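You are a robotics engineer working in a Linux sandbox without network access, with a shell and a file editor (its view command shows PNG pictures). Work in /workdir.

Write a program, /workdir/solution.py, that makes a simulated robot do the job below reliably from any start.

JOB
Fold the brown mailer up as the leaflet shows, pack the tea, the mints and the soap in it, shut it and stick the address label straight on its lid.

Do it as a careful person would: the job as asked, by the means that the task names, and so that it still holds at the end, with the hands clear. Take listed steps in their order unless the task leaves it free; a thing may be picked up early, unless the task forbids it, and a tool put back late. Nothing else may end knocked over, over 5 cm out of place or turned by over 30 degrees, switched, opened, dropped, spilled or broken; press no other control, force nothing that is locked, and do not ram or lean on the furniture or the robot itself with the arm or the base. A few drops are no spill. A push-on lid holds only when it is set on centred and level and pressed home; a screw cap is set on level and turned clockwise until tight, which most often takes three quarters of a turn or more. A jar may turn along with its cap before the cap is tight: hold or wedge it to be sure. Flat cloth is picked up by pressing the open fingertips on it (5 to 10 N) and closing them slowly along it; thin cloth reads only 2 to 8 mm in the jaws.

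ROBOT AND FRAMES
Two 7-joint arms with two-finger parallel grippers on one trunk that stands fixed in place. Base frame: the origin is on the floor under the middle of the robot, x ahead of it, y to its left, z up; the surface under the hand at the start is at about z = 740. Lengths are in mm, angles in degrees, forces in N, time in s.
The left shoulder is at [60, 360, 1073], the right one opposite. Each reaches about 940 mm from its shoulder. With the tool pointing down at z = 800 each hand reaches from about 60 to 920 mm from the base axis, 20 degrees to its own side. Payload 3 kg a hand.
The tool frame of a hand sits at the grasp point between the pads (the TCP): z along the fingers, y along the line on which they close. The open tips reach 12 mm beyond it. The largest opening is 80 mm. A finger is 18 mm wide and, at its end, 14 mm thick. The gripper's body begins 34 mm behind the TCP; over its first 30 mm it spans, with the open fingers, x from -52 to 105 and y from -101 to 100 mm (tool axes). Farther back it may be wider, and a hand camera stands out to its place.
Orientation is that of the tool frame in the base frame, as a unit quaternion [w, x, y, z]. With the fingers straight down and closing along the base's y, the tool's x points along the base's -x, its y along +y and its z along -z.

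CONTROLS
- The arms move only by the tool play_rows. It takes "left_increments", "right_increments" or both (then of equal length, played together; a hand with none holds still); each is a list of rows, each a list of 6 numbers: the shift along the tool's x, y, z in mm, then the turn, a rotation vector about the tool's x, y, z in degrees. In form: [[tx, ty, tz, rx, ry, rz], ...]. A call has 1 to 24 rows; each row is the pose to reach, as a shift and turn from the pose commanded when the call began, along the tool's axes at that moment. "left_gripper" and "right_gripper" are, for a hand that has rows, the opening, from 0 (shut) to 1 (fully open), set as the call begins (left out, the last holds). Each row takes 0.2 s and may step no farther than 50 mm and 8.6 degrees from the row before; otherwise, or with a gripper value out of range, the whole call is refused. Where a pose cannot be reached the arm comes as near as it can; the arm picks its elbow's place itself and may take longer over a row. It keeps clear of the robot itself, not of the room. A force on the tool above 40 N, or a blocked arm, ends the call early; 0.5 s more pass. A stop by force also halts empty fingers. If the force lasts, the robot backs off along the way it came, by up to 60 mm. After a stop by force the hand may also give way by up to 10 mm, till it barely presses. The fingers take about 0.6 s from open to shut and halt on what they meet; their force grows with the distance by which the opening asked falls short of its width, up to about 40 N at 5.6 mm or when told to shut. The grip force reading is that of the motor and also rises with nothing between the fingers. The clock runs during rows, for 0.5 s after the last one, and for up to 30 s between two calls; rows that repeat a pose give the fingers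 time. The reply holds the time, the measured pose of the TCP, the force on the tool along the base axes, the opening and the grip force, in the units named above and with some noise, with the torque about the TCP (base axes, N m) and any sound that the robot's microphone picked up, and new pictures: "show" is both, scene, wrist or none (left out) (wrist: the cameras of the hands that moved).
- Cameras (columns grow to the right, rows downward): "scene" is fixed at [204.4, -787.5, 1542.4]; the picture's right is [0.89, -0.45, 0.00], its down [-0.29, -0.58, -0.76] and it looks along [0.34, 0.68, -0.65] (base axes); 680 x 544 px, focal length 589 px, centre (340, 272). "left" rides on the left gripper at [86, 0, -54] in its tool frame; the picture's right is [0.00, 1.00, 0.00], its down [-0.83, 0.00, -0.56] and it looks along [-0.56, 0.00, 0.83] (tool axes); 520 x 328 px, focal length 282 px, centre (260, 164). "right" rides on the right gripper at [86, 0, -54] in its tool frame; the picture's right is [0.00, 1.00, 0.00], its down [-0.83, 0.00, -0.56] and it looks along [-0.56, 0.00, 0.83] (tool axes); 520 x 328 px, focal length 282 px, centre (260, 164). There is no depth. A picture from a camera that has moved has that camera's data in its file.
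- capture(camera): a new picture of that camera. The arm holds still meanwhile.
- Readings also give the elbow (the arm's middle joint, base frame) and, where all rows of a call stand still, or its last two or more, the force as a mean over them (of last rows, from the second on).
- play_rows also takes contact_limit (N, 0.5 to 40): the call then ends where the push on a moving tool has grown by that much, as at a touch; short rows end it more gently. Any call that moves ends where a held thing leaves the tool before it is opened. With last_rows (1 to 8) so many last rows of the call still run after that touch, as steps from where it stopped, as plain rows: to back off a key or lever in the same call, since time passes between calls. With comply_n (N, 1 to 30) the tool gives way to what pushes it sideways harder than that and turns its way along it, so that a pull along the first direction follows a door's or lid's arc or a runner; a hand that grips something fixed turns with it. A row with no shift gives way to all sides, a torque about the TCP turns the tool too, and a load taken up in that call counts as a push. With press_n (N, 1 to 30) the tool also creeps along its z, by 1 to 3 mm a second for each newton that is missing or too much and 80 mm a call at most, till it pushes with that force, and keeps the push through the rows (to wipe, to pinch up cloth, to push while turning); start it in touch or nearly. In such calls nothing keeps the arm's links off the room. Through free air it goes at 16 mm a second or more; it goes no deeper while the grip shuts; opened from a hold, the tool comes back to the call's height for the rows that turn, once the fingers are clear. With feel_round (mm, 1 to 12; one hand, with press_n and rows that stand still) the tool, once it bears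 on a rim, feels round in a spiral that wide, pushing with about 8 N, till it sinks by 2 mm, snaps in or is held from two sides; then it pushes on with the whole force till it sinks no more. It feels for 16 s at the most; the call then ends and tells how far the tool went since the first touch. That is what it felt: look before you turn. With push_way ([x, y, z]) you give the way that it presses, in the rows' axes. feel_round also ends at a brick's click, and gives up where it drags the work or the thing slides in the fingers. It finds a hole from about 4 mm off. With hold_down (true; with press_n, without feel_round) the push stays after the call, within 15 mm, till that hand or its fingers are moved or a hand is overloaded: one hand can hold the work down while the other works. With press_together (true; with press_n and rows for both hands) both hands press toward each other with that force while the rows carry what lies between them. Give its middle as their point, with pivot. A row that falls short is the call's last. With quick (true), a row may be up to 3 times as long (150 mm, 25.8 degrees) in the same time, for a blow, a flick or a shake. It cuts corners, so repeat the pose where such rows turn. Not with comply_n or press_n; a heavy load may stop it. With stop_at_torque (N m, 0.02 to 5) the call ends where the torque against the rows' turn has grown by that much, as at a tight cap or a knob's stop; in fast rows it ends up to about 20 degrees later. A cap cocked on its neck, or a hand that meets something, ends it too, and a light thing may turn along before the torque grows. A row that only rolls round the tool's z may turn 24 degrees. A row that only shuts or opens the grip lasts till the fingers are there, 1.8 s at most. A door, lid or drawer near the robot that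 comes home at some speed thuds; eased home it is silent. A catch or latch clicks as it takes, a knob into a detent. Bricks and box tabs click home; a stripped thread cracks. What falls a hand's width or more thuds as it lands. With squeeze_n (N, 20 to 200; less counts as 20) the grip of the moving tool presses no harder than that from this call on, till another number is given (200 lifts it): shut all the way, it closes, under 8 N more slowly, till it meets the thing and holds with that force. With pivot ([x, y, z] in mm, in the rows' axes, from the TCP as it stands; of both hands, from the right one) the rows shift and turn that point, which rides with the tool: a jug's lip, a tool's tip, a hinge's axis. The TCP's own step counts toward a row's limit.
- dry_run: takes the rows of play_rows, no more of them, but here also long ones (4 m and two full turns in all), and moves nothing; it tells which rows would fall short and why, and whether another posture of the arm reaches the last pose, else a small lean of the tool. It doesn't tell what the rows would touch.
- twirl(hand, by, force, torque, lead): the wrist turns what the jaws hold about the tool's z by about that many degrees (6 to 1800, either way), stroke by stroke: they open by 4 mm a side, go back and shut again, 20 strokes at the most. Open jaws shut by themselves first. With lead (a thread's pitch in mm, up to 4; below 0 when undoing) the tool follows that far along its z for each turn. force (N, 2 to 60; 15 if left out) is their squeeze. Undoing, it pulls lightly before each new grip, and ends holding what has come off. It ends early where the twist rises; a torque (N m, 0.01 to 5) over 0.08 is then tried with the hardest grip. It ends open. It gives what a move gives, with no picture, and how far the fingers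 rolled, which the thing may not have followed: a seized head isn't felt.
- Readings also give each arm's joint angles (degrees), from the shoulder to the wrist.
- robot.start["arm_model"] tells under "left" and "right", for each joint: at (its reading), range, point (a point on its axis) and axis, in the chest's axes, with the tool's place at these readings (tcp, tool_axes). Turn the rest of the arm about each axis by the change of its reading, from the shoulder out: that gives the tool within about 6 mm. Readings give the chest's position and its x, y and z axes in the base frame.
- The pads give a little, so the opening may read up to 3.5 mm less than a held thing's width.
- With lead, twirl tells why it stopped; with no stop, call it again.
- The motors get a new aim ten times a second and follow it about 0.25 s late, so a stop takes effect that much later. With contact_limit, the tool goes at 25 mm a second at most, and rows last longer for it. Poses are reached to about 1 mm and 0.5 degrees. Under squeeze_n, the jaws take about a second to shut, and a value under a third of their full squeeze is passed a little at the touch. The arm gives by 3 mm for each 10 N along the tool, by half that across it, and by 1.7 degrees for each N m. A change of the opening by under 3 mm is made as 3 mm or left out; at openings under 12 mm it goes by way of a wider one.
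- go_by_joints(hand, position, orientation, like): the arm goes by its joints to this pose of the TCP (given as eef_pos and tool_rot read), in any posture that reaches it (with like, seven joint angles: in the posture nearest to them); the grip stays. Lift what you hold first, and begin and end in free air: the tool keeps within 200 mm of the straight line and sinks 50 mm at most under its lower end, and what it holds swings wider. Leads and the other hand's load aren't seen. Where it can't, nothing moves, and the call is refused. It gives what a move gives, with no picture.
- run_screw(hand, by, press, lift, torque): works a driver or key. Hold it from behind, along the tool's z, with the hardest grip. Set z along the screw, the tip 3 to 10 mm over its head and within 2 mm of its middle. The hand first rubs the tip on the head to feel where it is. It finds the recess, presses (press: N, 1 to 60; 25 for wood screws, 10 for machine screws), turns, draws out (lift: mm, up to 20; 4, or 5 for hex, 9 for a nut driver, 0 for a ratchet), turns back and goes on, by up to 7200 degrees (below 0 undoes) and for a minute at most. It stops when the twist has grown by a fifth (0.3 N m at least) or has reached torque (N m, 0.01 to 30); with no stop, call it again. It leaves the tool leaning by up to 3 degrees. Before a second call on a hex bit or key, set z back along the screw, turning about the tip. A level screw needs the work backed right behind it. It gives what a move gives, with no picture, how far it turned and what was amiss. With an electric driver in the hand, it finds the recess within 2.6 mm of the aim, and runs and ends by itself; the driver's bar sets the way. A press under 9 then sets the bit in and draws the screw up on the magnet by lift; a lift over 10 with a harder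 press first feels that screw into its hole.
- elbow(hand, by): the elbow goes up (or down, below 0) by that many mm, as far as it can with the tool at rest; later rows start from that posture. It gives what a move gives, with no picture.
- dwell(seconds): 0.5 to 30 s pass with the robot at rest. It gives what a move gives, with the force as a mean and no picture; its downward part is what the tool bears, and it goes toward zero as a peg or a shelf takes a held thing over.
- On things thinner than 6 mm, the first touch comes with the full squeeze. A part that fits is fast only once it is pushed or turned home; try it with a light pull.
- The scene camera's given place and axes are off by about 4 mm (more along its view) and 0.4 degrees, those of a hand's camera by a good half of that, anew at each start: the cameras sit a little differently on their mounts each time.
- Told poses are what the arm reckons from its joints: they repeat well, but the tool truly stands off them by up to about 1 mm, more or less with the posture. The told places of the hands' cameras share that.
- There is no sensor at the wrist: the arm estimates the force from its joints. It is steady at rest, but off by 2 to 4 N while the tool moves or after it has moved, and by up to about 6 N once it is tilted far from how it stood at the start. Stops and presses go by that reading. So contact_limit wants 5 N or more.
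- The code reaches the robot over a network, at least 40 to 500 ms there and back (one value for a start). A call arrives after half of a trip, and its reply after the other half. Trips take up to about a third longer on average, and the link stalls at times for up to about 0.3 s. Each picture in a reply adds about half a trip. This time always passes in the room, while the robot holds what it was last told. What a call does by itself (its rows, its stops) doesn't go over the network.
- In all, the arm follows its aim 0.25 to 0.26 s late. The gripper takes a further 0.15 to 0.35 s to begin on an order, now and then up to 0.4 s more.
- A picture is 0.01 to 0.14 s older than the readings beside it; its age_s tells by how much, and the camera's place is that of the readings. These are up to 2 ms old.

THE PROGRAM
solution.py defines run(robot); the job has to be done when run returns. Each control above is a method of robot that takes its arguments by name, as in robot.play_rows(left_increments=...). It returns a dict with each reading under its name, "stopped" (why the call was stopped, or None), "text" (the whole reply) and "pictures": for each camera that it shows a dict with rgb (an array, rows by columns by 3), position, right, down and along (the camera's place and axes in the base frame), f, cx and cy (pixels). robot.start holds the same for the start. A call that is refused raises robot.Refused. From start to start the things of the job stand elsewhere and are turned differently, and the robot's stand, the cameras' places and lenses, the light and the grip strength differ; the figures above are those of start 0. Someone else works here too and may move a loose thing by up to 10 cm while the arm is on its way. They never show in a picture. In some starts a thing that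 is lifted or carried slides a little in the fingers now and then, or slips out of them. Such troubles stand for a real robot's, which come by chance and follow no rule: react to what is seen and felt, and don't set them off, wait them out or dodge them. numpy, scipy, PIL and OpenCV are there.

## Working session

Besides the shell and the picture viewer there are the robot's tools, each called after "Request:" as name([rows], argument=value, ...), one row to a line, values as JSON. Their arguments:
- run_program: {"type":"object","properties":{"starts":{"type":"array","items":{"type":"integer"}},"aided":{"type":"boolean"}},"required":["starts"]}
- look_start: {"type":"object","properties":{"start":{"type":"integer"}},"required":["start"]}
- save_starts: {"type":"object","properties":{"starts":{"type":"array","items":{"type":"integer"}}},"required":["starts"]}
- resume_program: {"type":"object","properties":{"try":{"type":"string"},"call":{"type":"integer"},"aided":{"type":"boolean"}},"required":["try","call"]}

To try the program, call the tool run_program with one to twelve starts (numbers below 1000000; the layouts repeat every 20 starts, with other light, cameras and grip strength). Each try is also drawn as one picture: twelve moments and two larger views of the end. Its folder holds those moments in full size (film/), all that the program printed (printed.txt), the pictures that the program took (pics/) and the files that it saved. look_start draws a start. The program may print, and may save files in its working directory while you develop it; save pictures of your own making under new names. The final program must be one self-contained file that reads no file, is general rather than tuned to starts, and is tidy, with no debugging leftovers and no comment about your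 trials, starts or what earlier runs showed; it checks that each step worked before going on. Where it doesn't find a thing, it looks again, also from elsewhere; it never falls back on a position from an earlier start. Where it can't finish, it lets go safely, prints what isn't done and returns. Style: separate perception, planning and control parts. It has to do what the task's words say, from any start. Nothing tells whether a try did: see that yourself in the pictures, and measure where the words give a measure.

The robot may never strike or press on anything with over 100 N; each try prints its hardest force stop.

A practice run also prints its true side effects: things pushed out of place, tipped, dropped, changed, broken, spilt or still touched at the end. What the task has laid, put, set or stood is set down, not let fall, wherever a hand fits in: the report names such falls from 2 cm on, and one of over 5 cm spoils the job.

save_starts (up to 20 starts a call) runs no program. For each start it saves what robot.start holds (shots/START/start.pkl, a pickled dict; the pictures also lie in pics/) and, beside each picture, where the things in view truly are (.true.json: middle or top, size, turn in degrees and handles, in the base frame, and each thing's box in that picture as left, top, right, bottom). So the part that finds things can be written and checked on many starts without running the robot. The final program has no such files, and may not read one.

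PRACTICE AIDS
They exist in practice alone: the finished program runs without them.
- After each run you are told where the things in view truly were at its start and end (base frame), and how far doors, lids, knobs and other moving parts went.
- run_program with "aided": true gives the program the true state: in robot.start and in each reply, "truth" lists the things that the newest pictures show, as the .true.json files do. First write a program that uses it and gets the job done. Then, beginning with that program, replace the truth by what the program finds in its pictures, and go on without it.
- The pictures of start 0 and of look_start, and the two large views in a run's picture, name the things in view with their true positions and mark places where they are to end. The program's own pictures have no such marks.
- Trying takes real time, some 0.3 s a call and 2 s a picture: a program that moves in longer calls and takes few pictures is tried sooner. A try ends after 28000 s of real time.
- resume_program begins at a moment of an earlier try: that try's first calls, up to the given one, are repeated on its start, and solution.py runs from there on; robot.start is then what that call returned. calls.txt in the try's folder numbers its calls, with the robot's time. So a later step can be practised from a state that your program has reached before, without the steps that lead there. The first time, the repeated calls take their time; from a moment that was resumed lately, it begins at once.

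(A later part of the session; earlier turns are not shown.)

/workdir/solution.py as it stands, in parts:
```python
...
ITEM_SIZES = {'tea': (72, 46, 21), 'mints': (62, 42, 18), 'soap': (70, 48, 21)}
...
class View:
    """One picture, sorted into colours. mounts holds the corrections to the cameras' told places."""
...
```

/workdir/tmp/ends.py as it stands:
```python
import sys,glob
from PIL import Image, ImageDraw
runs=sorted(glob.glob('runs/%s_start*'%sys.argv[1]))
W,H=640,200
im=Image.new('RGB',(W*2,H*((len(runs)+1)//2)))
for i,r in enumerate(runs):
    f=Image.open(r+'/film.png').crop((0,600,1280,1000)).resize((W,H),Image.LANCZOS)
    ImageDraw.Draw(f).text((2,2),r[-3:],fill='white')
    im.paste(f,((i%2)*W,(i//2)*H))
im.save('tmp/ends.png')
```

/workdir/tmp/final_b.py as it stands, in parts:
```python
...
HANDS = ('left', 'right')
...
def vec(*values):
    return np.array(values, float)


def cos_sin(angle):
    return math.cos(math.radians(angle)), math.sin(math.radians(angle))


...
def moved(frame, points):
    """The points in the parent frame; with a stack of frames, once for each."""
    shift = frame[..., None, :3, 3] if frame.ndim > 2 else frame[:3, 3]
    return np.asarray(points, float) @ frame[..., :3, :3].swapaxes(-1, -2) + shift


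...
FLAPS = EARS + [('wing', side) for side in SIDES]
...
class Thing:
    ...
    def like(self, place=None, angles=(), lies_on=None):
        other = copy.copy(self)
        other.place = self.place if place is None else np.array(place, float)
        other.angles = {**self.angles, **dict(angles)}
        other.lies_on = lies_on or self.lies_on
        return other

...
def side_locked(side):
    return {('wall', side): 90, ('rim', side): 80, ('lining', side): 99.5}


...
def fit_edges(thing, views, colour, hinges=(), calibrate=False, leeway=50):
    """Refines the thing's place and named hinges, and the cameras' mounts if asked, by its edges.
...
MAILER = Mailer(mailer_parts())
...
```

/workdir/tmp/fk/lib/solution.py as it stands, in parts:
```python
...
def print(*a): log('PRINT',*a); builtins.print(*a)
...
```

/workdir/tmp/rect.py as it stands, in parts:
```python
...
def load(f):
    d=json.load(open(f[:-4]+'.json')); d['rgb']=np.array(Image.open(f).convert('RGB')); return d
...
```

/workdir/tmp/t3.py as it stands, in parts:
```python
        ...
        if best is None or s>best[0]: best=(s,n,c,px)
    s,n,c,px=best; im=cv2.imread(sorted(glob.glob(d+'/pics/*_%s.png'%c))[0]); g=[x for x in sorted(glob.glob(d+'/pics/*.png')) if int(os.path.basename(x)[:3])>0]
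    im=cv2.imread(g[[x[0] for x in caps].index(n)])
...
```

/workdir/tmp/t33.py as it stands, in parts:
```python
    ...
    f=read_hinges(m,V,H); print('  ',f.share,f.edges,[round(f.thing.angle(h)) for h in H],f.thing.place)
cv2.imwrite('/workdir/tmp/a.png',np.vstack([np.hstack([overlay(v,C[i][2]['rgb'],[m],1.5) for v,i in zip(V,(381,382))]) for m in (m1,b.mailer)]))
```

Request:
run_program(starts=[131,132,133,134,135,136,137,138,139,140])

```text
start 131: the program ran to its end; ended at 1160 s after 574 calls; force stops 0; side effects: none; picture: runs/100_start131/film.png
truly, at the start (base frame, mm): brown mailer middle [407.0, 16.0, 741.0], turned -90.0 degrees; tea middle [563.0, 431.0, 750.0], turned -11.0 degrees; brown mailer inside top [411.0, 16.0, 743.0], turned -90.0 degrees; mints middle [336.0, 398.0, 749.0], turned 92.0 degrees; soap middle [454.0, 432.0, 750.0], turned 101.0 degrees; address label middle [492.0, -289.0, 815.0], turned -120.0 degrees; brown mailer right outer wall middle [406.0, -120.0, 741.0], turned to 0.0 degrees (shut 90.0, open 0.0); brown mailer right wall top middle [406.0, -155.0, 741.0], turned to 0.0 degrees (shut 90.0, open 0.0); brown mailer right front ear middle [313.0, -110.0, 741.0], turned to -0.0 degrees (shut 90.0, open 0.0); brown mailer right back ear middle [499.0, -112.0, 741.0], turned to 0.0 degrees (shut 90.0, open 0.0); brown mailer front wall middle [313.0, 17.0, 741.0], turned to 0.0 degrees (shut 90.0, open 0.0); brown mailer back wall middle [501.0, 16.0, 741.0], turned to -0.0 degrees (shut 90.0, open 0.0); brown mailer right inner wall middle [405.0, -191.0, 741.0], turned to 0.0 degrees (shut 90.0, open 0.0); brown mailer left inner wall middle [409.0, 224.0, 741.0], turned to 0.0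 degrees (shut 90.0, open 0.0); brown mailer right lid wing middle [593.0, -101.0, 741.0], turned to 0.0 degrees (shut 90.0, open 0.0); brown mailer lid middle [593.0, 15.0, 741.0], turned to -0.0 degrees (shut 90.0, open 0.0)
truly, at the end (base frame, mm): address label middle [446.0, 63.0, 806.0], turned 101.0 degrees; label feeder middle [527.0, -310.0, 777.0], turned -120.0 degrees; brown mailer left wall top middle [427.0, 181.0, 807.0], turned to 89.9 degrees (shut 90.0, open 0.0); brown mailer left outer wall middle [427.0, 185.0, 774.0], turned to 89.6 degrees (shut 90.0, open 0.0); brown mailer left lid wing middle [430.0, 173.0, 780.0], turned to 90.1 degrees (shut 90.0, open 0.0); brown mailer left inner wall middle [428.0, 177.0, 775.0], turned to 89.5 degrees (shut 90.0, open 0.0); brown mailer lid middle [445.0, 83.0, 804.0], turned to 91.5 degrees (shut 90.0, open 0.0)
truly, parts that move: brown mailer right outer wall turns from 90 (shut) to 0 (open) degrees: 0 at the start, 0 to 90.4 on the way, 89.6 at the end; brown mailer right wall top turns from 90 (shut) to 0 (open) degrees: 0 at the start, 0 to 99.3 on the way, 87.8 at the end; brown mailer right front ear turns from 90 (shut) to 0 (open) degrees: -0 at the start, -0 to 168.3 on the way, 89.5 at the end; brown mailer right back ear turns from 90 (shut) to 0 (open) degrees: 0 at the start, 0 to 168.4 on the way, 89.6 at the end; brown mailer front wall turns from 90 (shut) to 0 (open) degrees: 0 at the start, -2.1 to 91.2 on the way, 89.4 at the end; brown mailer back wall turns from 90 (shut) to 0 (open) degrees: -0 at the start, -0 to 91.2 on the way, 90.7 at the end; brown mailer right inner wall turns from 90 (shut) to 0 (open) degrees: 0 at the start, 0 to 111.9 on the way, 91.6 at the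 end; brown mailer left inner wall turns from 90 (shut) to 0 (open) degrees: 0 at the start, 0 to 111 on the way, 89.5 at the end
fold 2 of the ears: stopped in row 7 (left hand): the held thing left the tool; the commanded pose is now the measured one

start 132: the program ran to its end; ended at 1211 s after 634 calls; force stops 2, the hardest at 40 N; side effects: none; picture: runs/100_start132/film.png
truly, at the start (base frame, mm): brown mailer middle [325.0, -59.0, 741.0], turned -81.0 degrees; tea middle [580.0, 210.0, 750.0], turned -77.0 degrees; brown mailer inside top [329.0, -58.0, 743.0], turned -81.0 degrees; mints middle [387.0, 187.0, 749.0], turned 115.0 degrees; soap middle [434.0, 363.0, 750.0], turned 31.0 degrees; address label middle [503.0, -346.0, 815.0], turned -124.0 degrees; label feeder middle [536.0, -369.0, 777.0], turned -124.0 degrees; brown mailer right lid wing middle [528.0, -145.0, 741.0], turned to 0.0 degrees (shut 90.0, open 0.0); brown mailer right back ear middle [436.0, -171.0, 741.0], turned to 0.0 degrees (shut 90.0, open 0.0); brown mailer left lid wing middle [492.0, 84.0, 741.0], turned to 0.0 degrees (shut 90.0, open 0.0); brown mailer tuck flap middle [597.0, -17.0, 741.0], turned to -0.0 degrees (shut 90.0, open 0.0); brown mailer left back ear middle [397.0, 81.0, 741.0], turned to 0.0 degrees (shut 90.0, open 0.0); brown mailer lid middle [509.0, -31.0, 741.0], turned to -0.0 degrees (shut 90.0, open 0.0); brown mailer left inner wall middle [294.0, 146.0, 741.0], turned to 0.0 degrees (shut 90.0, open 0.0); brown mailer left wall top middle [299.0, 111.0, 741.0], turned to 0.0 degrees (shut 90.0, open 0.0); brown mailer left outer wall middle [304.0, 76.0, 741.0], turned to 0.0 degrees (shut 90.0, open 0.0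)
truly, at the end (base frame, mm): address label middle [400.0, 29.0, 806.0], turned -1.0 degrees; label feeder middle [536.0, -369.0, 777.0], turned -125.0 degrees
truly, parts that move: brown mailer right lid wing turns from 90 (shut) to 0 (open) degrees: 0 at the start, 0 to 167.9 on the way, 89.5 at the end; brown mailer right back ear turns from 90 (shut) to 0 (open) degrees: 0 at the start, 0 to 164.8 on the way, 89.6 at the end; brown mailer left lid wing turns from 90 (shut) to 0 (open) degrees: 0 at the start, 0 to 166 on the way, 89.3 at the end; brown mailer tuck flap turns from 90 (shut) to 0 (open) degrees: -0 at the start, -0 to 101.6 on the way, 88.1 at the end; brown mailer left back ear turns from 90 (shut) to 0 (open) degrees: 0 at the start, 0 to 166.8 on the way, 89.6 at the end; brown mailer lid turns from 90 (shut) to 0 (open) degrees: -0 at the start, -0.8 to 91.5 on the way, 91.5 at the end; brown mailer left inner wall turns from 90 (shut) to 0 (open) degrees: 0 at the start, 0 to 110.7 on the way, 89.6 at the end; brown mailer left wall top turns from 90 (shut) to 0 (open) degrees: 0 at the start, 0 to 99.4 on the way, 89.7 at the end

start 133: the program ran to its end; ended at 1351 s after 660 calls; force stops 0; side effects: none; picture: runs/100_start133/film.png
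truly, at the start (base frame, mm): brown mailer middle [463.0, -119.0, 741.0], turned -90.0 degrees; tea middle [382.0, 261.0, 750.0], turned 133.0 degrees; brown mailer inside top [467.0, -119.0, 743.0], turned -90.0 degrees; mints middle [550.0, 344.0, 749.0], turned 37.0 degrees; soap middle [493.0, 214.0, 750.0], turned -41.0 degrees; address label middle [533.0, -353.0, 815.0], turned -101.0 degrees; brown mailer right back ear middle [556.0, -247.0, 741.0], turned to 0.0 degrees (shut 90.0, open 0.0); brown mailer right lid wing middle [650.0, -235.0, 741.0], turned to 0.0 degrees (shut 90.0, open 0.0); brown mailer back wall middle [557.0, -119.0, 741.0], turned to -0.0 degrees (shut 90.0, open 0.0); label feeder middle [573.0, -361.0, 777.0], turned -101.0 degrees; brown mailer lid middle [649.0, -119.0, 741.0], turned to -0.0 degrees (shut 90.0, open 0.0); brown mailer right outer wall middle [463.0, -255.0, 741.0], turned to 0.0 degrees (shut 90.0, open 0.0); brown mailer right wall top middle [463.0, -291.0, 741.0], turned to 0.0 degrees (shut 90.0, open 0.0); brown mailer tuck flap middle [738.0, -119.0, 741.0], turned to -0.0 degrees (shut 90.0, open 0.0); brown mailer right inner wall middle [463.0, -326.0, 741.0], turned to 0.0 degrees (shut 90.0, open 0.0); brown mailer left lid wing middle [650.0, -3.0, 741.0], turned to 0.0 degrees (shut 90.0, open 0.0)
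truly, at the end (base frame, mm): address label middle [447.0, 59.0, 806.0], turned 100.0 degrees; label feeder middle [573.0, -362.0, 777.0], turned -101.0 degrees; brown mailer left wall top middle [428.0, 179.0, 806.0], turned to 91.7 degrees (shut 90.0, open 0.0); brown mailer left outer wall middle [428.0, 182.0, 774.0], turned to 89.6 degrees (shut 90.0, open 0.0); brown mailer left lid wing middle [431.0, 171.0, 780.0], turned to 89.8 degrees (shut 90.0, open 0.0); brown mailer left inner wall middle [429.0, 175.0, 774.0], turned to 87.7 degrees (shut 90.0, open 0.0); brown mailer lid middle [445.0, 80.0, 804.0], turned to 91.5 degrees (shut 90.0, open 0.0)
truly, parts that move: brown mailer right back ear turns from 90 (shut) to 0 (open) degrees: 0 at the start, 0 to 167.8 on the way, 89.6 at the end; brown mailer right lid wing turns from 90 (shut) to 0 (open) degrees: 0 at the start, 0 to 164.8 on the way, 89.2 at the end; brown mailer back wall turns from 90 (shut) to 0 (open) degrees: -0 at the start, -0.1 to 91.2 on the way, 90.7 at the end; brown mailer lid turns from 90 (shut) to 0 (open) degrees: -0 at the start, -0.8 to 91.5 on the way, 91.5 at the end; brown mailer right outer wall turns from 90 (shut) to 0 (open) degrees: 0 at the start, 0 to 90.4 on the way, 89.6 at the end; brown mailer right wall top turns from 90 (shut) to 0 (open) degrees: 0 at the start, 0 to 98.9 on the way, 92.4 at the end; brown mailer tuck flap turns from 90 (shut) to 0 (open) degrees: -0 at the start, -0 to 101.8 on the way, 88.1 at the end; brown mailer right inner wall turns from 90 (shut) to 0 (open) degrees: 0 at the start, 0 to 103.1 on the way, 87 at the end
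raise the walls: the tea has moved
lock 1 of the side walls: stopped in row 12 (left hand): the held thing left the tool; the commanded pose is now the measured one
pack the soap: stopped in row 4 (left hand): the held thing left the tool; the commanded pose is now the measured one
pack the soap: stopped (left hand): the held thing left the tool; the commanded pose is now the measured one

start 134: the program ran to its end; ended at 1140 s after 584 calls; force stops 1, the hardest at 40 N; side effects: none; picture: runs/100_start134/film.png
truly, at the start (base frame, mm): brown mailer middle [410.0, -25.0, 741.0], turned -49.0 degrees; tea middle [355.0, 259.0, 750.0], turned 60.0 degrees; brown mailer inside top [413.0, -22.0, 743.0], turned -49.0 degrees; mints middle [601.0, 302.0, 749.0], turned 69.0 degrees; soap middle [342.0, 359.0, 750.0], turned -35.0 degrees; address label middle [574.0, -381.0, 815.0], turned -80.0 degrees; brown mailer right inner wall middle [545.0, -182.0, 741.0], turned to 0.0 degrees (shut 90.0, open 0.0); brown mailer right wall top middle [522.0, -155.0, 741.0], turned to 0.0 degrees (shut 90.0, open 0.0); brown mailer right outer wall middle [498.0, -128.0, 741.0], turned to 0.0 degrees (shut 90.0, open 0.0); label feeder middle [614.0, -374.0, 777.0], turned -80.0 degrees; brown mailer right back ear middle [563.0, -61.0, 741.0], turned to 0.0 degrees (shut 90.0, open 0.0); brown mailer right front ear middle [422.0, -182.0, 741.0], turned to -0.0 degrees (shut 90.0, open 0.0); brown mailer right lid wing middle [628.0, 9.0, 741.0], turned to 0.0 degrees (shut 90.0, open 0.0); leaflet middle [856.0, -84.0, 873.0], turned -89.0 degrees; brown mailer back wall middle [482.0, 37.0, 741.0], turned to -0.0 degrees (shut 90.0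, open 0.0); brown mailer left lid wing middle [477.0, 185.0, 741.0], turned to 0.0 degrees (shut 90.0, open 0.0)
truly, at the end (base frame, mm): address label middle [487.0, 119.0, 806.0], turned -72.0 degrees; brown mailer left wall top middle [449.0, 233.0, 807.0], turned to 89.9 degrees (shut 90.0, open 0.0); label feeder middle [614.0, -374.0, 777.0], turned -80.0 degrees; brown mailer left lid wing middle [452.0, 225.0, 780.0], turned to 89.8 degrees (shut 90.0, open 0.0); brown mailer left outer wall middle [448.0, 236.0, 774.0], turned to 89.6 degrees (shut 90.0, open 0.0); brown mailer lid middle [481.0, 138.0, 804.0], turned to 91.5 degrees (shut 90.0, open 0.0); brown mailer back wall middle [538.0, 157.0, 774.0], turned to 90.7 degrees (shut 90.0, open 0.0); brown mailer tuck flap middle [425.0, 119.0, 773.0], turned to 88.1 degrees (shut 90.0, open 0.0); brown mailer front wall middle [422.0, 118.0, 774.0], turned to 89.4 degrees (shut 90.0, open 0.0)
truly, parts that move: brown mailer right inner wall turns from 90 (shut) to 0 (open) degrees: 0 at the start, 0 to 110.4 on the way, 90.8 at the end; brown mailer right wall top turns from 90 (shut) to 0 (open) degrees: 0 at the start, 0 to 99.6 on the way, 88.5 at the end; brown mailer right outer wall turns from 90 (shut) to 0 (open) degrees: 0 at the start, 0 to 90.4 on the way, 89.6 at the end; brown mailer right back ear turns from 90 (shut) to 0 (open) degrees: 0 at the start, 0 to 167.8 on the way, 89.6 at the end; brown mailer right front ear turns from 90 (shut) to 0 (open) degrees: -0 at the start, -0 to 168.3 on the way, 89.5 at the end; brown mailer right lid wing turns from 90 (shut) to 0 (open) degrees: 0 at the start, 0 to 166.3 on the way, 89.4 at the end; brown mailer back wall turns from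 90 (shut) to 0 (open) degrees: -0 at the start, -0 to 91.2 on the way, 90.7 at the end; brown mailer left lid wing turns from 90 (shut) to 0 (open) degrees: 0 at the start, 0 to 166.7 on the way, 89.8 at the end

start 135: the program ran to its end; ended at 1098 s after 588 calls; force stops 0; side effects: none; picture: runs/100_start135/film.png
truly, at the start (base frame, mm): brown mailer middle [521.0, 103.0, 741.0], turned -137.0 degrees; tea middle [514.0, 340.0, 750.0], turned -171.0 degrees; brown mailer inside top [524.0, 100.0, 743.0], turned -137.0 degrees; mints middle [410.0, 458.0, 749.0], turned 76.0 degrees; soap middle [419.0, 317.0, 750.0], turned -8.0 degrees; address label middle [482.0, -384.0, 815.0], turned -110.0 degrees; brown mailer lid middle [649.0, -33.0, 741.0], turned to -0.0 degrees (shut 90.0, open 0.0); brown mailer back wall middle [586.0, 35.0, 741.0], turned to -0.0 degrees (shut 90.0, open 0.0); brown mailer left lid wing middle [734.0, 46.0, 741.0], turned to 0.0 degrees (shut 90.0, open 0.0); brown mailer tuck flap middle [710.0, -97.0, 741.0], turned to -0.0 degrees (shut 90.0, open 0.0); brown mailer left front ear middle [551.0, 258.0, 741.0], turned to -0.0 degrees (shut 90.0, open 0.0); leaflet middle [905.0, 29.0, 873.0], turned -91.0 degrees; brown mailer left back ear middle [678.0, 123.0, 741.0], turned to 0.0 degrees (shut 90.0, open 0.0); brown mailer right lid wing middle [565.0, -113.0, 741.0], turned to 0.0 degrees (shut 90.0, open 0.0); brown mailer front wall middle [457.0, 172.0, 741.0], turned to 0.0 degrees (shut 90.0, open 0.0); brown mailer right back ear middle [492.0, -51.0, 741.0], turned to 0.0 degrees (shut 90.0, open 0.0)
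truly, at the end (base frame, mm): address label middle [506.0, 51.0, 806.0], turned 149.0 degrees; label feeder middle [520.0, -398.0, 777.0], turned -109.0 degrees; brown mailer right wall top middle [438.0, 96.0, 807.0], turned to 89.3 degrees (shut 90.0, open 0.0)
truly, parts that move: brown mailer lid turns from 90 (shut) to 0 (open) degrees: -0 at the start, -2.1 to 91.5 on the way, 91.5 at the end; brown mailer back wall turns from 90 (shut) to 0 (open) degrees: -0 at the start, -0 to 91.2 on the way, 90.7 at the end; brown mailer left lid wing turns from 90 (shut) to 0 (open) degrees: 0 at the start, 0 to 166.8 on the way, 89.3 at the end; brown mailer tuck flap turns from 90 (shut) to 0 (open) degrees: -0 at the start, -0 to 101.6 on the way, 88.1 at the end; brown mailer left front ear turns from 90 (shut) to 0 (open) degrees: -0 at the start, -0 to 167.9 on the way, 89.5 at the end; brown mailer left back ear turns from 90 (shut) to 0 (open) degrees: 0 at the start, 0 to 166.7 on the way, 89.6 at the end; brown mailer right lid wing turns from 90 (shut) to 0 (open) degrees: 0 at the start, 0 to 166.6 on the way, 89.4 at the end; brown mailer front wall turns from 90 (shut) to 0 (open) degrees: 0 at the start, -8 to 91.2 on the way, 89.4 at the end
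raise the walls: stopped in row 17 (left hand): the held thing left the tool; the commanded pose is now the measured one

start 136: the program ran to its end; ended at 1110 s after 538 calls; force stops 0; side effects: none; picture: runs/100_start136/film.png
truly, at the start (base frame, mm): brown mailer middle [500.0, -135.0, 741.0], turned -76.0 degrees; tea middle [522.0, 210.0, 750.0], turned 21.0 degrees; brown mailer inside top [504.0, -134.0, 743.0], turned -76.0 degrees; mints middle [629.0, 216.0, 749.0], turned 72.0 degrees; soap middle [462.0, 319.0, 750.0], turned 81.0 degrees; address label middle [687.0, -439.0, 815.0], turned -110.0 degrees; brown mailer right outer wall middle [533.0, -267.0, 741.0], turned to 0.0 degrees (shut 90.0, open 0.0); brown mailer right back ear middle [621.0, -236.0, 741.0], turned to 0.0 degrees (shut 90.0, open 0.0); brown mailer back wall middle [591.0, -112.0, 741.0], turned to -0.0 degrees (shut 90.0, open 0.0); brown mailer right wall top middle [542.0, -301.0, 741.0], turned to 0.0 degrees (shut 90.0, open 0.0); brown mailer right front ear middle [441.0, -281.0, 741.0], turned to -0.0 degrees (shut 90.0, open 0.0); brown mailer right inner wall middle [551.0, -336.0, 741.0], turned to 0.0 degrees (shut 90.0, open 0.0); brown mailer front wall middle [409.0, -158.0, 741.0], turned to 0.0 degrees (shut 90.0, open 0.0); brown mailer right lid wing middle [710.0, -202.0, 741.0], turned to 0.0 degrees (shut 90.0, open 0.0); brown mailer lid middle [681.0, -89.0, 741.0], turned to -0.0 degrees (shut 90.0, open 0.0); brown mailer left inner wall middle [449.0, 66.0, 741.0], turned to 0.0 degrees (shut 90.0, open 0.0)
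truly, at the end (base frame, mm): address label middle [481.0, -48.0, 806.0], turned 1.0 degrees; label feeder middle [725.0, -453.0, 777.0], turned -110.0 degrees; brown mailer back wall middle [501.0, -112.0, 774.0], turned to 90.7 degrees (shut 90.0, open 0.0)
truly, parts that move: brown mailer right outer wall turns from 90 (shut) to 0 (open) degrees: 0 at the start, 0 to 90.4 on the way, 89.6 at the end; brown mailer right back ear turns from 90 (shut) to 0 (open) degrees: 0 at the start, 0 to 168.1 on the way, 89.6 at the end; brown mailer back wall turns from 90 (shut) to 0 (open) degrees: -0 at the start, -0.1 to 91.2 on the way, 90.7 at the end; brown mailer right wall top turns from 90 (shut) to 0 (open) degrees: 0 at the start, 0 to 99.3 on the way, 90.7 at the end; brown mailer right front ear turns from 90 (shut) to 0 (open) degrees: -0 at the start, -0 to 169.2 on the way, 89.5 at the end; brown mailer right inner wall turns from 90 (shut) to 0 (open) degrees: 0 at the start, 0 to 110.3 on the way, 88.6 at the end; brown mailer front wall turns from 90 (shut) to 0 (open) degrees: 0 at the start, -5.1 to 91.2 on the way, 89.4 at the end; brown mailer right lid wing turns from 90 (shut) to 0 (open) degrees: 0 at the start, 0 to 166.8 on the way, 89.9 at the end

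start 137: the program ran to its end; ended at 1000 s after 562 calls; force stops 2, the hardest at 40 N; side effects: none; picture: runs/100_start137/film.png
truly, at the start (base frame, mm): brown mailer middle [558.0, 52.0, 741.0], turned -154.0 degrees; tea middle [604.0, 303.0, 750.0], turned -15.0 degrees; brown mailer inside top [559.0, 48.0, 743.0], turned -154.0 degrees; mints middle [441.0, 345.0, 749.0], turned 57.0 degrees; soap middle [467.0, 258.0, 750.0], turned -15.0 degrees; address label middle [467.0, -412.0, 815.0], turned -104.0 degrees; brown mailer tuck flap middle [679.0, -195.0, 741.0], turned to -0.0 degrees (shut 90.0, open 0.0); brown mailer lid middle [640.0, -115.0, 741.0], turned to -0.0 degrees (shut 90.0, open 0.0); brown mailer right lid wing middle [536.0, -168.0, 741.0], turned to 0.0 degrees (shut 90.0, open 0.0); brown mailer left front ear middle [631.0, 191.0, 741.0], turned to -0.0 degrees (shut 90.0, open 0.0); brown mailer left lid wing middle [745.0, -65.0, 741.0], turned to 0.0 degrees (shut 90.0, open 0.0); brown mailer back wall middle [599.0, -33.0, 741.0], turned to -0.0 degrees (shut 90.0, open 0.0); brown mailer front wall middle [516.0, 136.0, 741.0], turned to 0.0 degrees (shut 90.0, open 0.0); brown mailer right back ear middle [484.0, -88.0, 741.0], turned to 0.0 degrees (shut 90.0, open 0.0); label feeder middle [506.0, -422.0, 777.0], turned -104.0 degrees; brown mailer left back ear middle [713.0, 25.0, 741.0], turned to 0.0 degrees (shut 90.0, open 0.0)
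truly, at the end (base frame, mm): brown mailer middle [483.0, 87.0, 741.0], turned 160.0 degrees; address label middle [466.0, 93.0, 806.0], turned -20.0 degrees; label feeder middle [506.0, -422.0, 777.0], turned -104.0 degrees; brown mailer right wall top middle [389.0, 121.0, 807.0], turned to 88.3 degrees (shut 90.0, open 0.0); brown mailer front wall middle [504.0, 145.0, 774.0], turned to 89.4 degrees (shut 90.0, open 0.0); brown mailer lid middle [483.0, 86.0, 804.0], turned to 91.4 degrees (shut 90.0, open 0.0); brown mailer right lid wing middle [396.0, 118.0, 780.0], turned to 89.6 degrees (shut 90.0, open 0.0)
truly, parts that move: brown mailer tuck flap turns from 90 (shut) to 0 (open) degrees: -0 at the start, -0 to 101.7 on the way, 88.2 at the end; brown mailer lid turns from 90 (shut) to 0 (open) degrees: -0 at the start, -2.2 to 91.4 on the way, 91.4 at the end; brown mailer right lid wing turns from 90 (shut) to 0 (open) degrees: 0 at the start, 0 to 167 on the way, 89.6 at the end; brown mailer left front ear turns from 90 (shut) to 0 (open) degrees: -0 at the start, -0 to 167.5 on the way, 89.5 at the end; brown mailer left lid wing turns from 90 (shut) to 0 (open) degrees: 0 at the start, 0 to 166.9 on the way, 89.6 at the end; brown mailer back wall turns from 90 (shut) to 0 (open) degrees: -0 at the start, -0 to 91.2 on the way, 90.8 at the end; brown mailer front wall turns from 90 (shut) to 0 (open) degrees: 0 at the start, -0.2 to 92.2 on the way, 89.4 at the end; brown mailer right back ear turns from 90 (shut) to 0 (open) degrees: 0 at the start, 0 to 165.6 on the way, 89.6 at the end
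pack the mints, soap: stopped in row 5 (left hand): the held thing left the tool; the commanded pose is now the measured one

start 138: the program ran to its end; ended at 934 s after 496 calls; force stops 0; side effects: none; picture: runs/100_start138/film.png
truly, at the start (base frame, mm): brown mailer middle [569.0, 179.0, 741.0], turned -163.0 degrees; tea middle [631.0, 428.0, 750.0], turned -28.0 degrees; brown mailer inside top [570.0, 175.0, 743.0], turned -163.0 degrees; mints middle [520.0, 531.0, 749.0], turned -14.0 degrees; soap middle [524.0, 423.0, 750.0], turned -47.0 degrees; address label middle [652.0, -265.0, 815.0], turned -81.0 degrees; brown mailer right lid wing middle [511.0, -34.0, 741.0], turned to 0.0 degrees (shut 90.0, open 0.0); brown mailer lid middle [622.0, 1.0, 741.0], turned to -0.0 degrees (shut 90.0, open 0.0); brown mailer right back ear middle [473.0, 54.0, 741.0], turned to 0.0 degrees (shut 90.0, open 0.0); brown mailer tuck flap middle [648.0, -84.0, 741.0], turned to -0.0 degrees (shut 90.0, open 0.0); brown mailer back wall middle [596.0, 89.0, 741.0], turned to -0.0 degrees (shut 90.0, open 0.0); brown mailer right outer wall middle [438.0, 140.0, 741.0], turned to -0.0 degrees (shut 90.0, open 0.0); brown mailer right front ear middle [420.0, 231.0, 741.0], turned to -0.0 degrees (shut 90.0, open 0.0); brown mailer right wall top middle [404.0, 130.0, 741.0], turned to -0.0 degrees (shut 90.0, open 0.0); brown mailer left lid wing middle [734.0, 34.0, 741.0], turned to 0.0 degrees (shut 90.0, open 0.0); brown mailer right inner wall middle [370.0, 120.0, 741.0], turned to -0.0 degrees (shut 90.0, open 0.0)
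truly, at the end (base frame, mm): address label middle [488.0, 35.0, 806.0], turned 149.0 degrees; label feeder middle [692.0, -259.0, 777.0], turned -81.0 degrees
truly, parts that move: brown mailer right lid wing turns from 90 (shut) to 0 (open) degrees: 0 at the start, 0 to 166.3 on the way, 89.1 at the end; brown mailer lid turns from 90 (shut) to 0 (open) degrees: -0 at the start, -2.5 to 91.3 on the way, 91.3 at the end; brown mailer right back ear turns from 90 (shut) to 0 (open) degrees: 0 at the start, 0 to 166.3 on the way, 89.6 at the end; brown mailer tuck flap turns from 90 (shut) to 0 (open) degrees: -0 at the start, -0 to 101.1 on the way, 88.3 at the end; brown mailer back wall turns from 90 (shut) to 0 (open) degrees: -0 at the start, -0 to 91.2 on the way, 91 at the end; brown mailer right outer wall turns from 90 (shut) to 0 (open) degrees: -0 at the start, -0 to 90.4 on the way, 89.6 at the end; brown mailer right front ear turns from 90 (shut) to 0 (open) degrees: -0 at the start, -0 to 166.3 on the way, 89.5 at the end; brown mailer right wall top turns from 90 (shut) to 0 (open) degrees: -0 at the start, -0 to 98.6 on the way, 90.2 at the end

start 139: the program ran to its end; ended at 1093 s after 526 calls; force stops 0; side effects: none; picture: runs/100_start139/film.png
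truly, at the start (base frame, mm): brown mailer middle [535.0, -46.0, 741.0], turned -116.0 degrees; tea middle [669.0, 298.0, 750.0], turned -90.0 degrees; brown mailer inside top [539.0, -48.0, 743.0], turned -116.0 degrees; mints middle [578.0, 339.0, 749.0], turned -113.0 degrees; soap middle [476.0, 239.0, 750.0], turned 70.0 degrees; address label middle [499.0, -409.0, 815.0], turned -92.0 degrees; brown mailer left front ear middle [508.0, 109.0, 741.0], turned to -0.0 degrees (shut 90.0, open 0.0); brown mailer left inner wall middle [626.0, 140.0, 741.0], turned to 0.0 degrees (shut 90.0, open 0.0); brown mailer left wall top middle [611.0, 108.0, 741.0], turned to 0.0 degrees (shut 90.0, open 0.0); brown mailer left outer wall middle [595.0, 76.0, 741.0], turned to 0.0 degrees (shut 90.0, open 0.0); brown mailer right outer wall middle [475.0, -168.0, 741.0], turned to 0.0 degrees (shut 90.0, open 0.0); brown mailer right back ear middle [562.0, -201.0, 741.0], turned to 0.0 degrees (shut 90.0, open 0.0); brown mailer right wall top middle [459.0, -200.0, 741.0], turned to 0.0 degrees (shut 90.0, open 0.0); brown mailer back wall middle [620.0, -88.0, 741.0], turned to -0.0 degrees (shut 90.0, open 0.0); brown mailer right front ear middle [396.0, -120.0, 741.0], turned to -0.0 degrees (shut 90.0, open 0.0); brown mailer right inner wall middle [444.0, -232.0, 741.0], turned to 0.0 degrees (shut 90.0, open 0.0)
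truly, at the end (base frame, mm): address label middle [421.0, 44.0, 806.0], turned 1.0 degrees; label feeder middle [540.0, -411.0, 777.0], turned -92.0 degrees
truly, parts that move: brown mailer left front ear turns from 90 (shut) to 0 (open) degrees: -0 at the start, -0 to 166.9 on the way, 89.5 at the end; brown mailer left inner wall turns from 90 (shut) to 0 (open) degrees: 0 at the start, 0 to 113.7 on the way, 89.6 at the end; brown mailer left wall top turns from 90 (shut) to 0 (open) degrees: 0 at the start, 0 to 99.5 on the way, 89.7 at the end; brown mailer left outer wall turns from 90 (shut) to 0 (open) degrees: 0 at the start, 0 to 90.4 on the way, 89.6 at the end; brown mailer right outer wall turns from 90 (shut) to 0 (open) degrees: 0 at the start, 0 to 90.4 on the way, 89.6 at the end; brown mailer right back ear turns from 90 (shut) to 0 (open) degrees: 0 at the start, 0 to 166.8 on the way, 89.6 at the end; brown mailer right wall top turns from 90 (shut) to 0 (open) degrees: 0 at the start, 0 to 99.4 on the way, 91.1 at the end; brown mailer back wall turns from 90 (shut) to 0 (open) degrees: -0 at the start, -0 to 91.2 on the way, 90.7 at the end

start 140: the program ran to its end; ended at 1126 s after 513 calls; force stops 0; side effects: none; picture: runs/100_start140/film.png
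truly, at the start (base frame, mm): brown mailer middle [570.0, -114.0, 741.0], turned 62.0 degrees; tea middle [550.0, 219.0, 750.0], turned -29.0 degrees; brown mailer inside top [567.0, -113.0, 743.0], turned 62.0 degrees; mints middle [763.0, 155.0, 749.0], turned 26.0 degrees; soap middle [437.0, 246.0, 750.0], turned -168.0 degrees; address label middle [738.0, -449.0, 815.0], turned -69.0 degrees; brown mailer left front ear middle [593.0, -270.0, 741.0], turned to -0.0 degrees (shut 90.0, open 0.0); label feeder middle [776.0, -434.0, 777.0], turned -69.0 degrees; brown mailer left wall top middle [490.0, -266.0, 741.0], turned to 0.0 degrees (shut 90.0, open 0.0); brown mailer left outer wall middle [507.0, -235.0, 741.0], turned to 0.0 degrees (shut 90.0, open 0.0); brown mailer left inner wall middle [473.0, -297.0, 741.0], turned to 0.0 degrees (shut 90.0, open 0.0); brown mailer front wall middle [653.0, -158.0, 741.0], turned to 0.0 degrees (shut 90.0, open 0.0); brown mailer right inner wall middle [667.0, 69.0, 741.0], turned to 0.0 degrees (shut 90.0, open 0.0); brown mailer right wall top middle [651.0, 37.0, 741.0], turned to 0.0 degrees (shut 90.0, open 0.0); brown mailer right back ear middle [548.0, 42.0, 741.0], turned to 0.0 degrees (shut 90.0, open 0.0); brown mailer left back ear middle [429.0, -184.0, 741.0], turned to 0.0 degrees (shut 90.0, open 0.0)
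truly, at the end (base frame, mm): address label middle [509.0, 11.0, 806.0], turned -30.0 degrees
truly, parts that move: brown mailer left front ear turns from 90 (shut) to 0 (open) degrees: -0 at the start, -0 to 166.9 on the way, 89.5 at the end; brown mailer left wall top turns from 90 (shut) to 0 (open) degrees: 0 at the start, 0 to 99.2 on the way, 89.8 at the end; brown mailer left outer wall turns from 90 (shut) to 0 (open) degrees: 0 at the start, 0 to 90.4 on the way, 89.6 at the end; brown mailer left inner wall turns from 90 (shut) to 0 (open) degrees: 0 at the start, 0 to 112.4 on the way, 89.6 at the end; brown mailer front wall turns from 90 (shut) to 0 (open) degrees: 0 at the start, -6.6 to 92.2 on the way, 89.3 at the end; brown mailer right inner wall turns from 90 (shut) to 0 (open) degrees: 0 at the start, 0 to 109.3 on the way, 89 at the end; brown mailer right wall top turns from 90 (shut) to 0 (open) degrees: 0 at the start, 0 to 99.2 on the way, 90.4 at the end; brown mailer right back ear turns from 90 (shut) to 0 (open) degrees: 0 at the start, 0 to 167.4 on the way, 89.6 at the end
fold 2 of the wings: stopped in row 14 (left hand): the held thing left the tool; the commanded pose is now the measured one
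```

```bash
cd /workdir; python3 tmp/ends.py 100; cat runs/100_start133/pics/$(ls runs/100_start133/pics | grep json | tail -1) | head -c 600; cat > tmp/inside.py <<'E'
import sys,glob,json; sys.path.insert(0,'/workdir')
from solution import *
T=[]
for r in sorted(glob.glob('/workdir/runs/099_*')+glob.glob('/workdir/runs/100_*')):
    best=None
    for f in sorted(glob.glob(r+'/pics/*.png'),key=lambda f:int(f.split('/')[-1].split('_')[0]))[-45:]:
        im=cv2.imread(f); v=View('left',dict(rgb=im[...,::-1],position=[0,0,0],right=[1,0,0],down=[0,1,0],along=[0,0,1],f=282,cx=260,cy=164),{})
        C=[];A=[]
        for n in ITEM_SIZES:
            k,l,s,c=cv2.connectedComponentsWithStats(v.colours[n].astype(np.uint8))
            if k>1: i=1+s[1:,4].argmax(); C.append(c[i]); A.append(s[i,4])
        if len(C)==3 and np.ptp(C,axis=0).max()<4*max(A)**.5 and (best is None or min(A)>best[0]): best=(min(A),im,np.mean(C,0),max(A)**.5,f)
    if best:
        _,im,c,s,f=best; k=250/(5.5*s); t=cv2.warpAffine(im,np.array([[k,0,125-k*c[0]],[0,k,100-k*c[1]]]),(250,200))
    else: t=np.zeros((200,250,3),np.uint8); f='none'
    cv2.putText(t,r[-3:]+' '+f.split('/')[-1][:-4],(3,14),0,.45,(0,255,255)); T.append(t)
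cv2.imwrite('/workdir/tmp/a.png',np.vstack([np.hstack(T[k:k+5]) for k in range(0,20,5)]))
E
python tmp/inside.py
```

```text
{"position": [487.7, -467.8, 1183.9], "right": [-1.0, 0.0006, 0.0001], "down": [0.0005, 0.8307, 0.5567], "along": [0.0003, 0.5567, -0.8307], "f": 282.2, "cx": 260.0, "cy": 164.0, "age_s": 0.041}
```

View /workdir/tmp/ends.png

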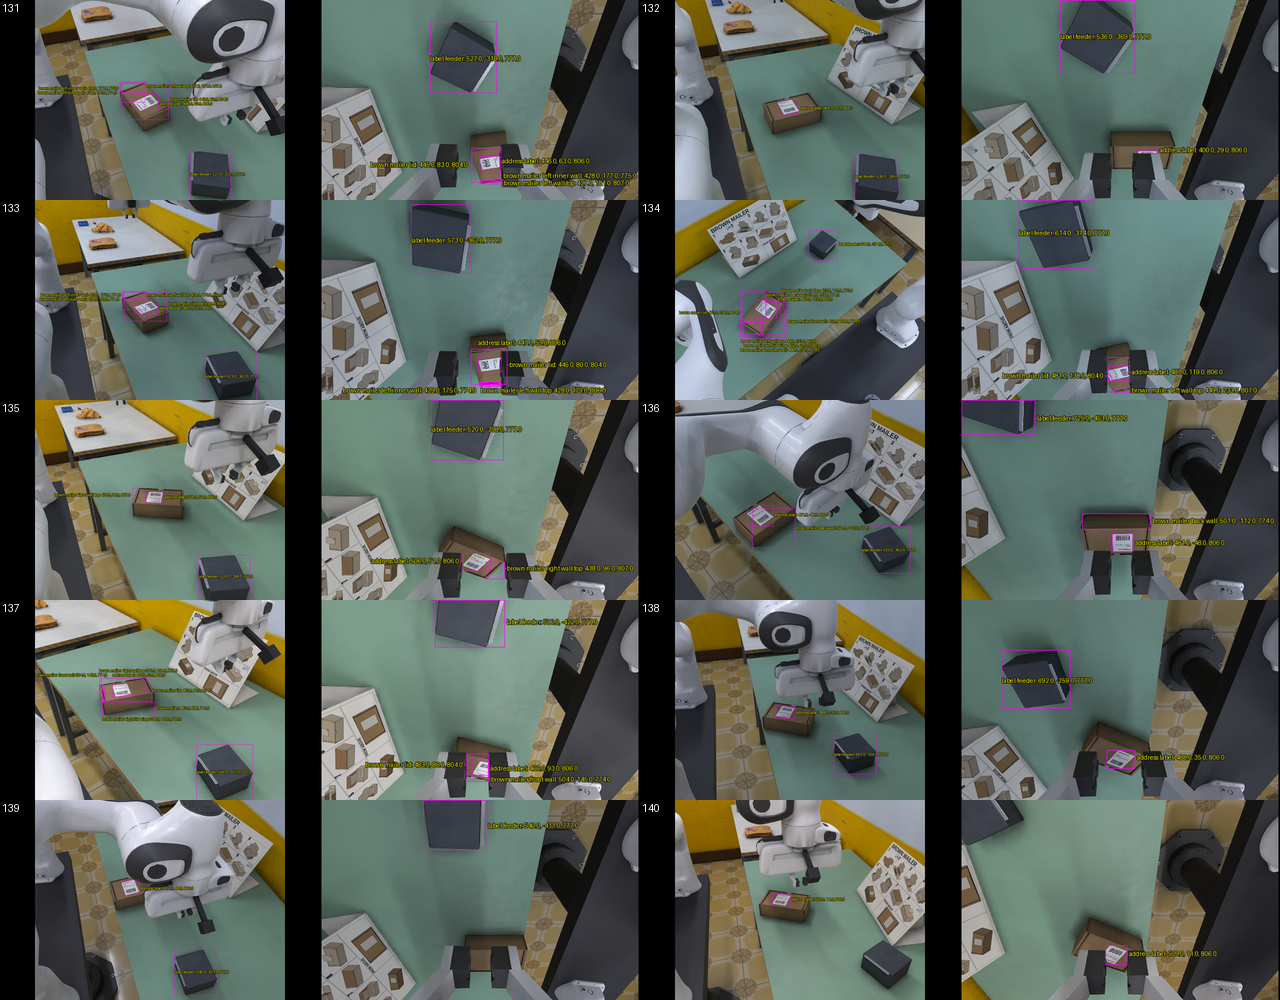

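View /workdir/tmp/a.png

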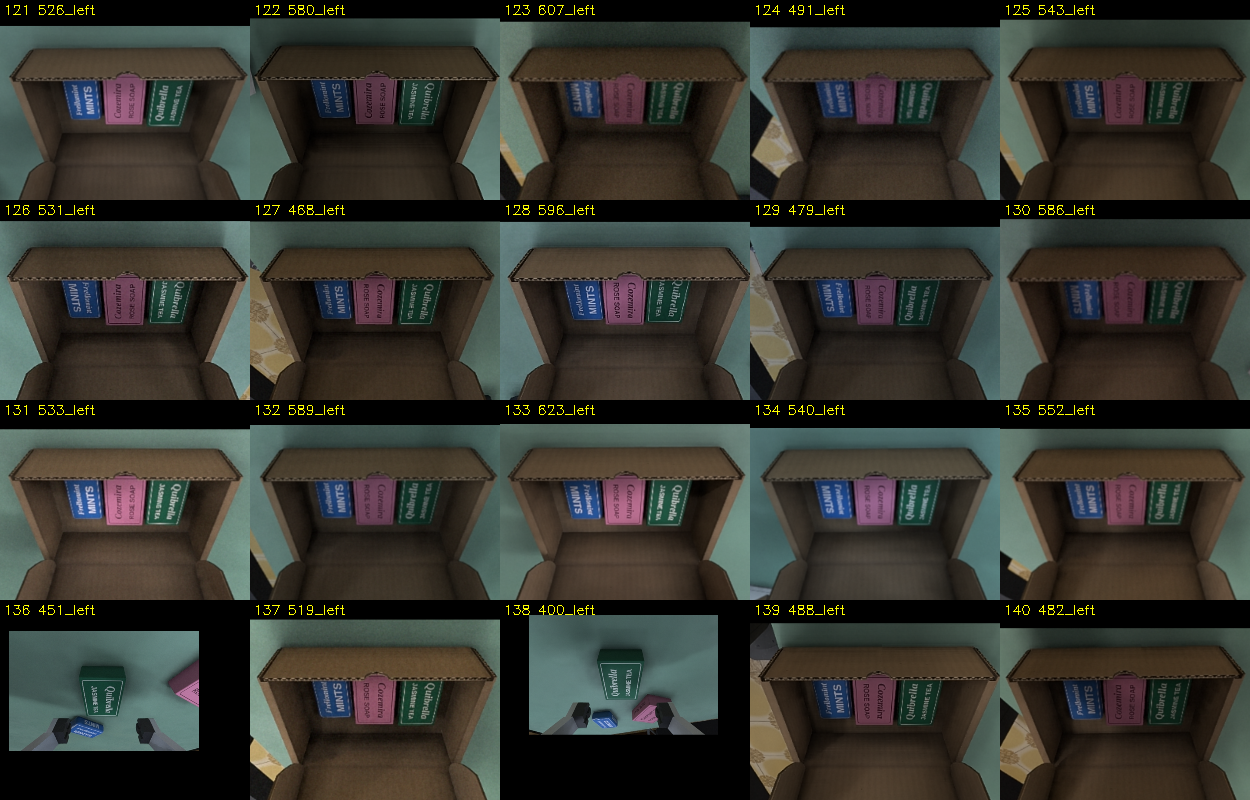

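```bash
cd /workdir && cmp solution.py tmp/final_b.py && cmp solution.py runs/100_start140/solution.py && echo "solution.py is the tried build"
sed -e "s#glob.glob('/workdir/runs/099_\*')+glob.glob('/workdir/runs/100_\*')#['/workdir/runs/100_start136','/workdir/runs/100_start138']#" -e 's/\[-45:\]/[-28:]/' -e 's/for k in range(0,20,5)/for k in (0,)/' tmp/inside.py > tmp/inside2.py && python tmp/inside2.py
cat > tmp/straight.py <<'E'
import sys,glob,json; sys.path.insert(0,'/workdir')
from solution import *
L={121:(453,58,99),122:(559,179,-170),123:(399,27,1),124:(466,90,-21),125:(402,30,-1),126:(540,112,-180),127:(485,-88,-20),128:(499,1,11),129:(408,21,-179),130:(422,128,-180),
131:(446,63,101),132:(400,29,-1),133:(447,59,100),134:(487,119,-72),135:(506,51,149),136:(481,-48,1),137:(466,93,-20),138:(488,35,149),139:(421,44,1),140:(509,11,-30)}
shut=MAILER.like(angles={**dict.fromkeys(FLAPS+['back','front','lid','tuck'],90),**side_locked(1),**side_locked(-1)})
for s,(x,y,a) in L.items():
    r=glob.glob(f'/workdir/runs/*_start{s}')[0]; mounts={h:np.zeros(6) for h in HANDS}
    F=sorted(glob.glob(r+'/pics/*.png'),key=lambda f:int(f.split('/')[-1].split('_')[0]))[-3:]
    V=[View(f[:-4].split('_')[-1],dict(json.load(open(f[:-4]+'.json')),rgb=cv2.imread(f)[...,::-1]),mounts) for f in F]
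    fits=[fit_edges(shut.like((*(vec(x,y)-19*vec(*cos_sin(b))),b+d)),V,'card') for b in(a,a+180) for d in(-4,4)]
    f=max(fits,key=lambda f:f.share); p=moved(np.linalg.inv(f.thing.frame),(x,y,806))
    print(s,'share %.2f'%f.share,'label on lid at %.0f,%.0f'%tuple(p[:2]),'skew %.1f'%((a-f.thing.place[2]+90)%180-90))
E
python tmp/straight.py; grep -l 'not done' runs/099_*/printed.txt runs/100_*/printed.txt | wc -l; cat runs/099_*/printed.txt runs/100_*/printed.txt | grep -c 'held thing'
```

```text
solution.py is the tried build
121 share 0.68 label on lid at 19,2 skew -1.2
122 share 0.85 label on lid at -18,-5 skew -0.9
123 share 0.95 label on lid at 22,-1 skew 0.6
124 share 0.75 label on lid at 19,7 skew -0.3
125 share 0.92 label on lid at 19,-1 skew -1.0
126 share 0.98 label on lid at 17,1 skew -0.8
127 share 0.74 label on lid at 19,-2 skew -0.4
128 share 0.94 label on lid at 22,1 skew 0.8
129 share 0.89 label on lid at 16,2 skew 1.0
130 share 0.81 label on lid at 20,-3 skew -0.9
131 share 0.62 label on lid at -17,2 skew 2.3
132 share 0.82 label on lid at 22,-1 skew -1.2
133 share 0.92 label on lid at 21,1 skew 0.6
134 share 0.93 label on lid at 20,-2 skew -0.3
135 share 0.79 label on lid at 18,8 skew -0.4
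136 share 0.70 label on lid at 16,-0 skew 0.6
137 share 0.63 label on lid at 16,8 skew 0.1
138 share 0.80 label on lid at 18,-1 skew -0.5
139 share 0.66 label on lid at 21,4 skew 0.7
140 share 0.77 label on lid at 16,7 skew 0.2
0
9
```

View /workdir/tmp/a.png

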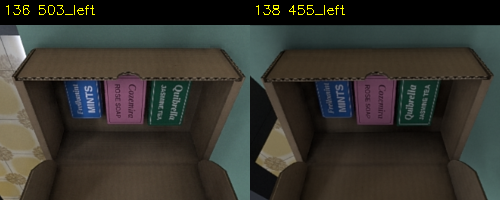

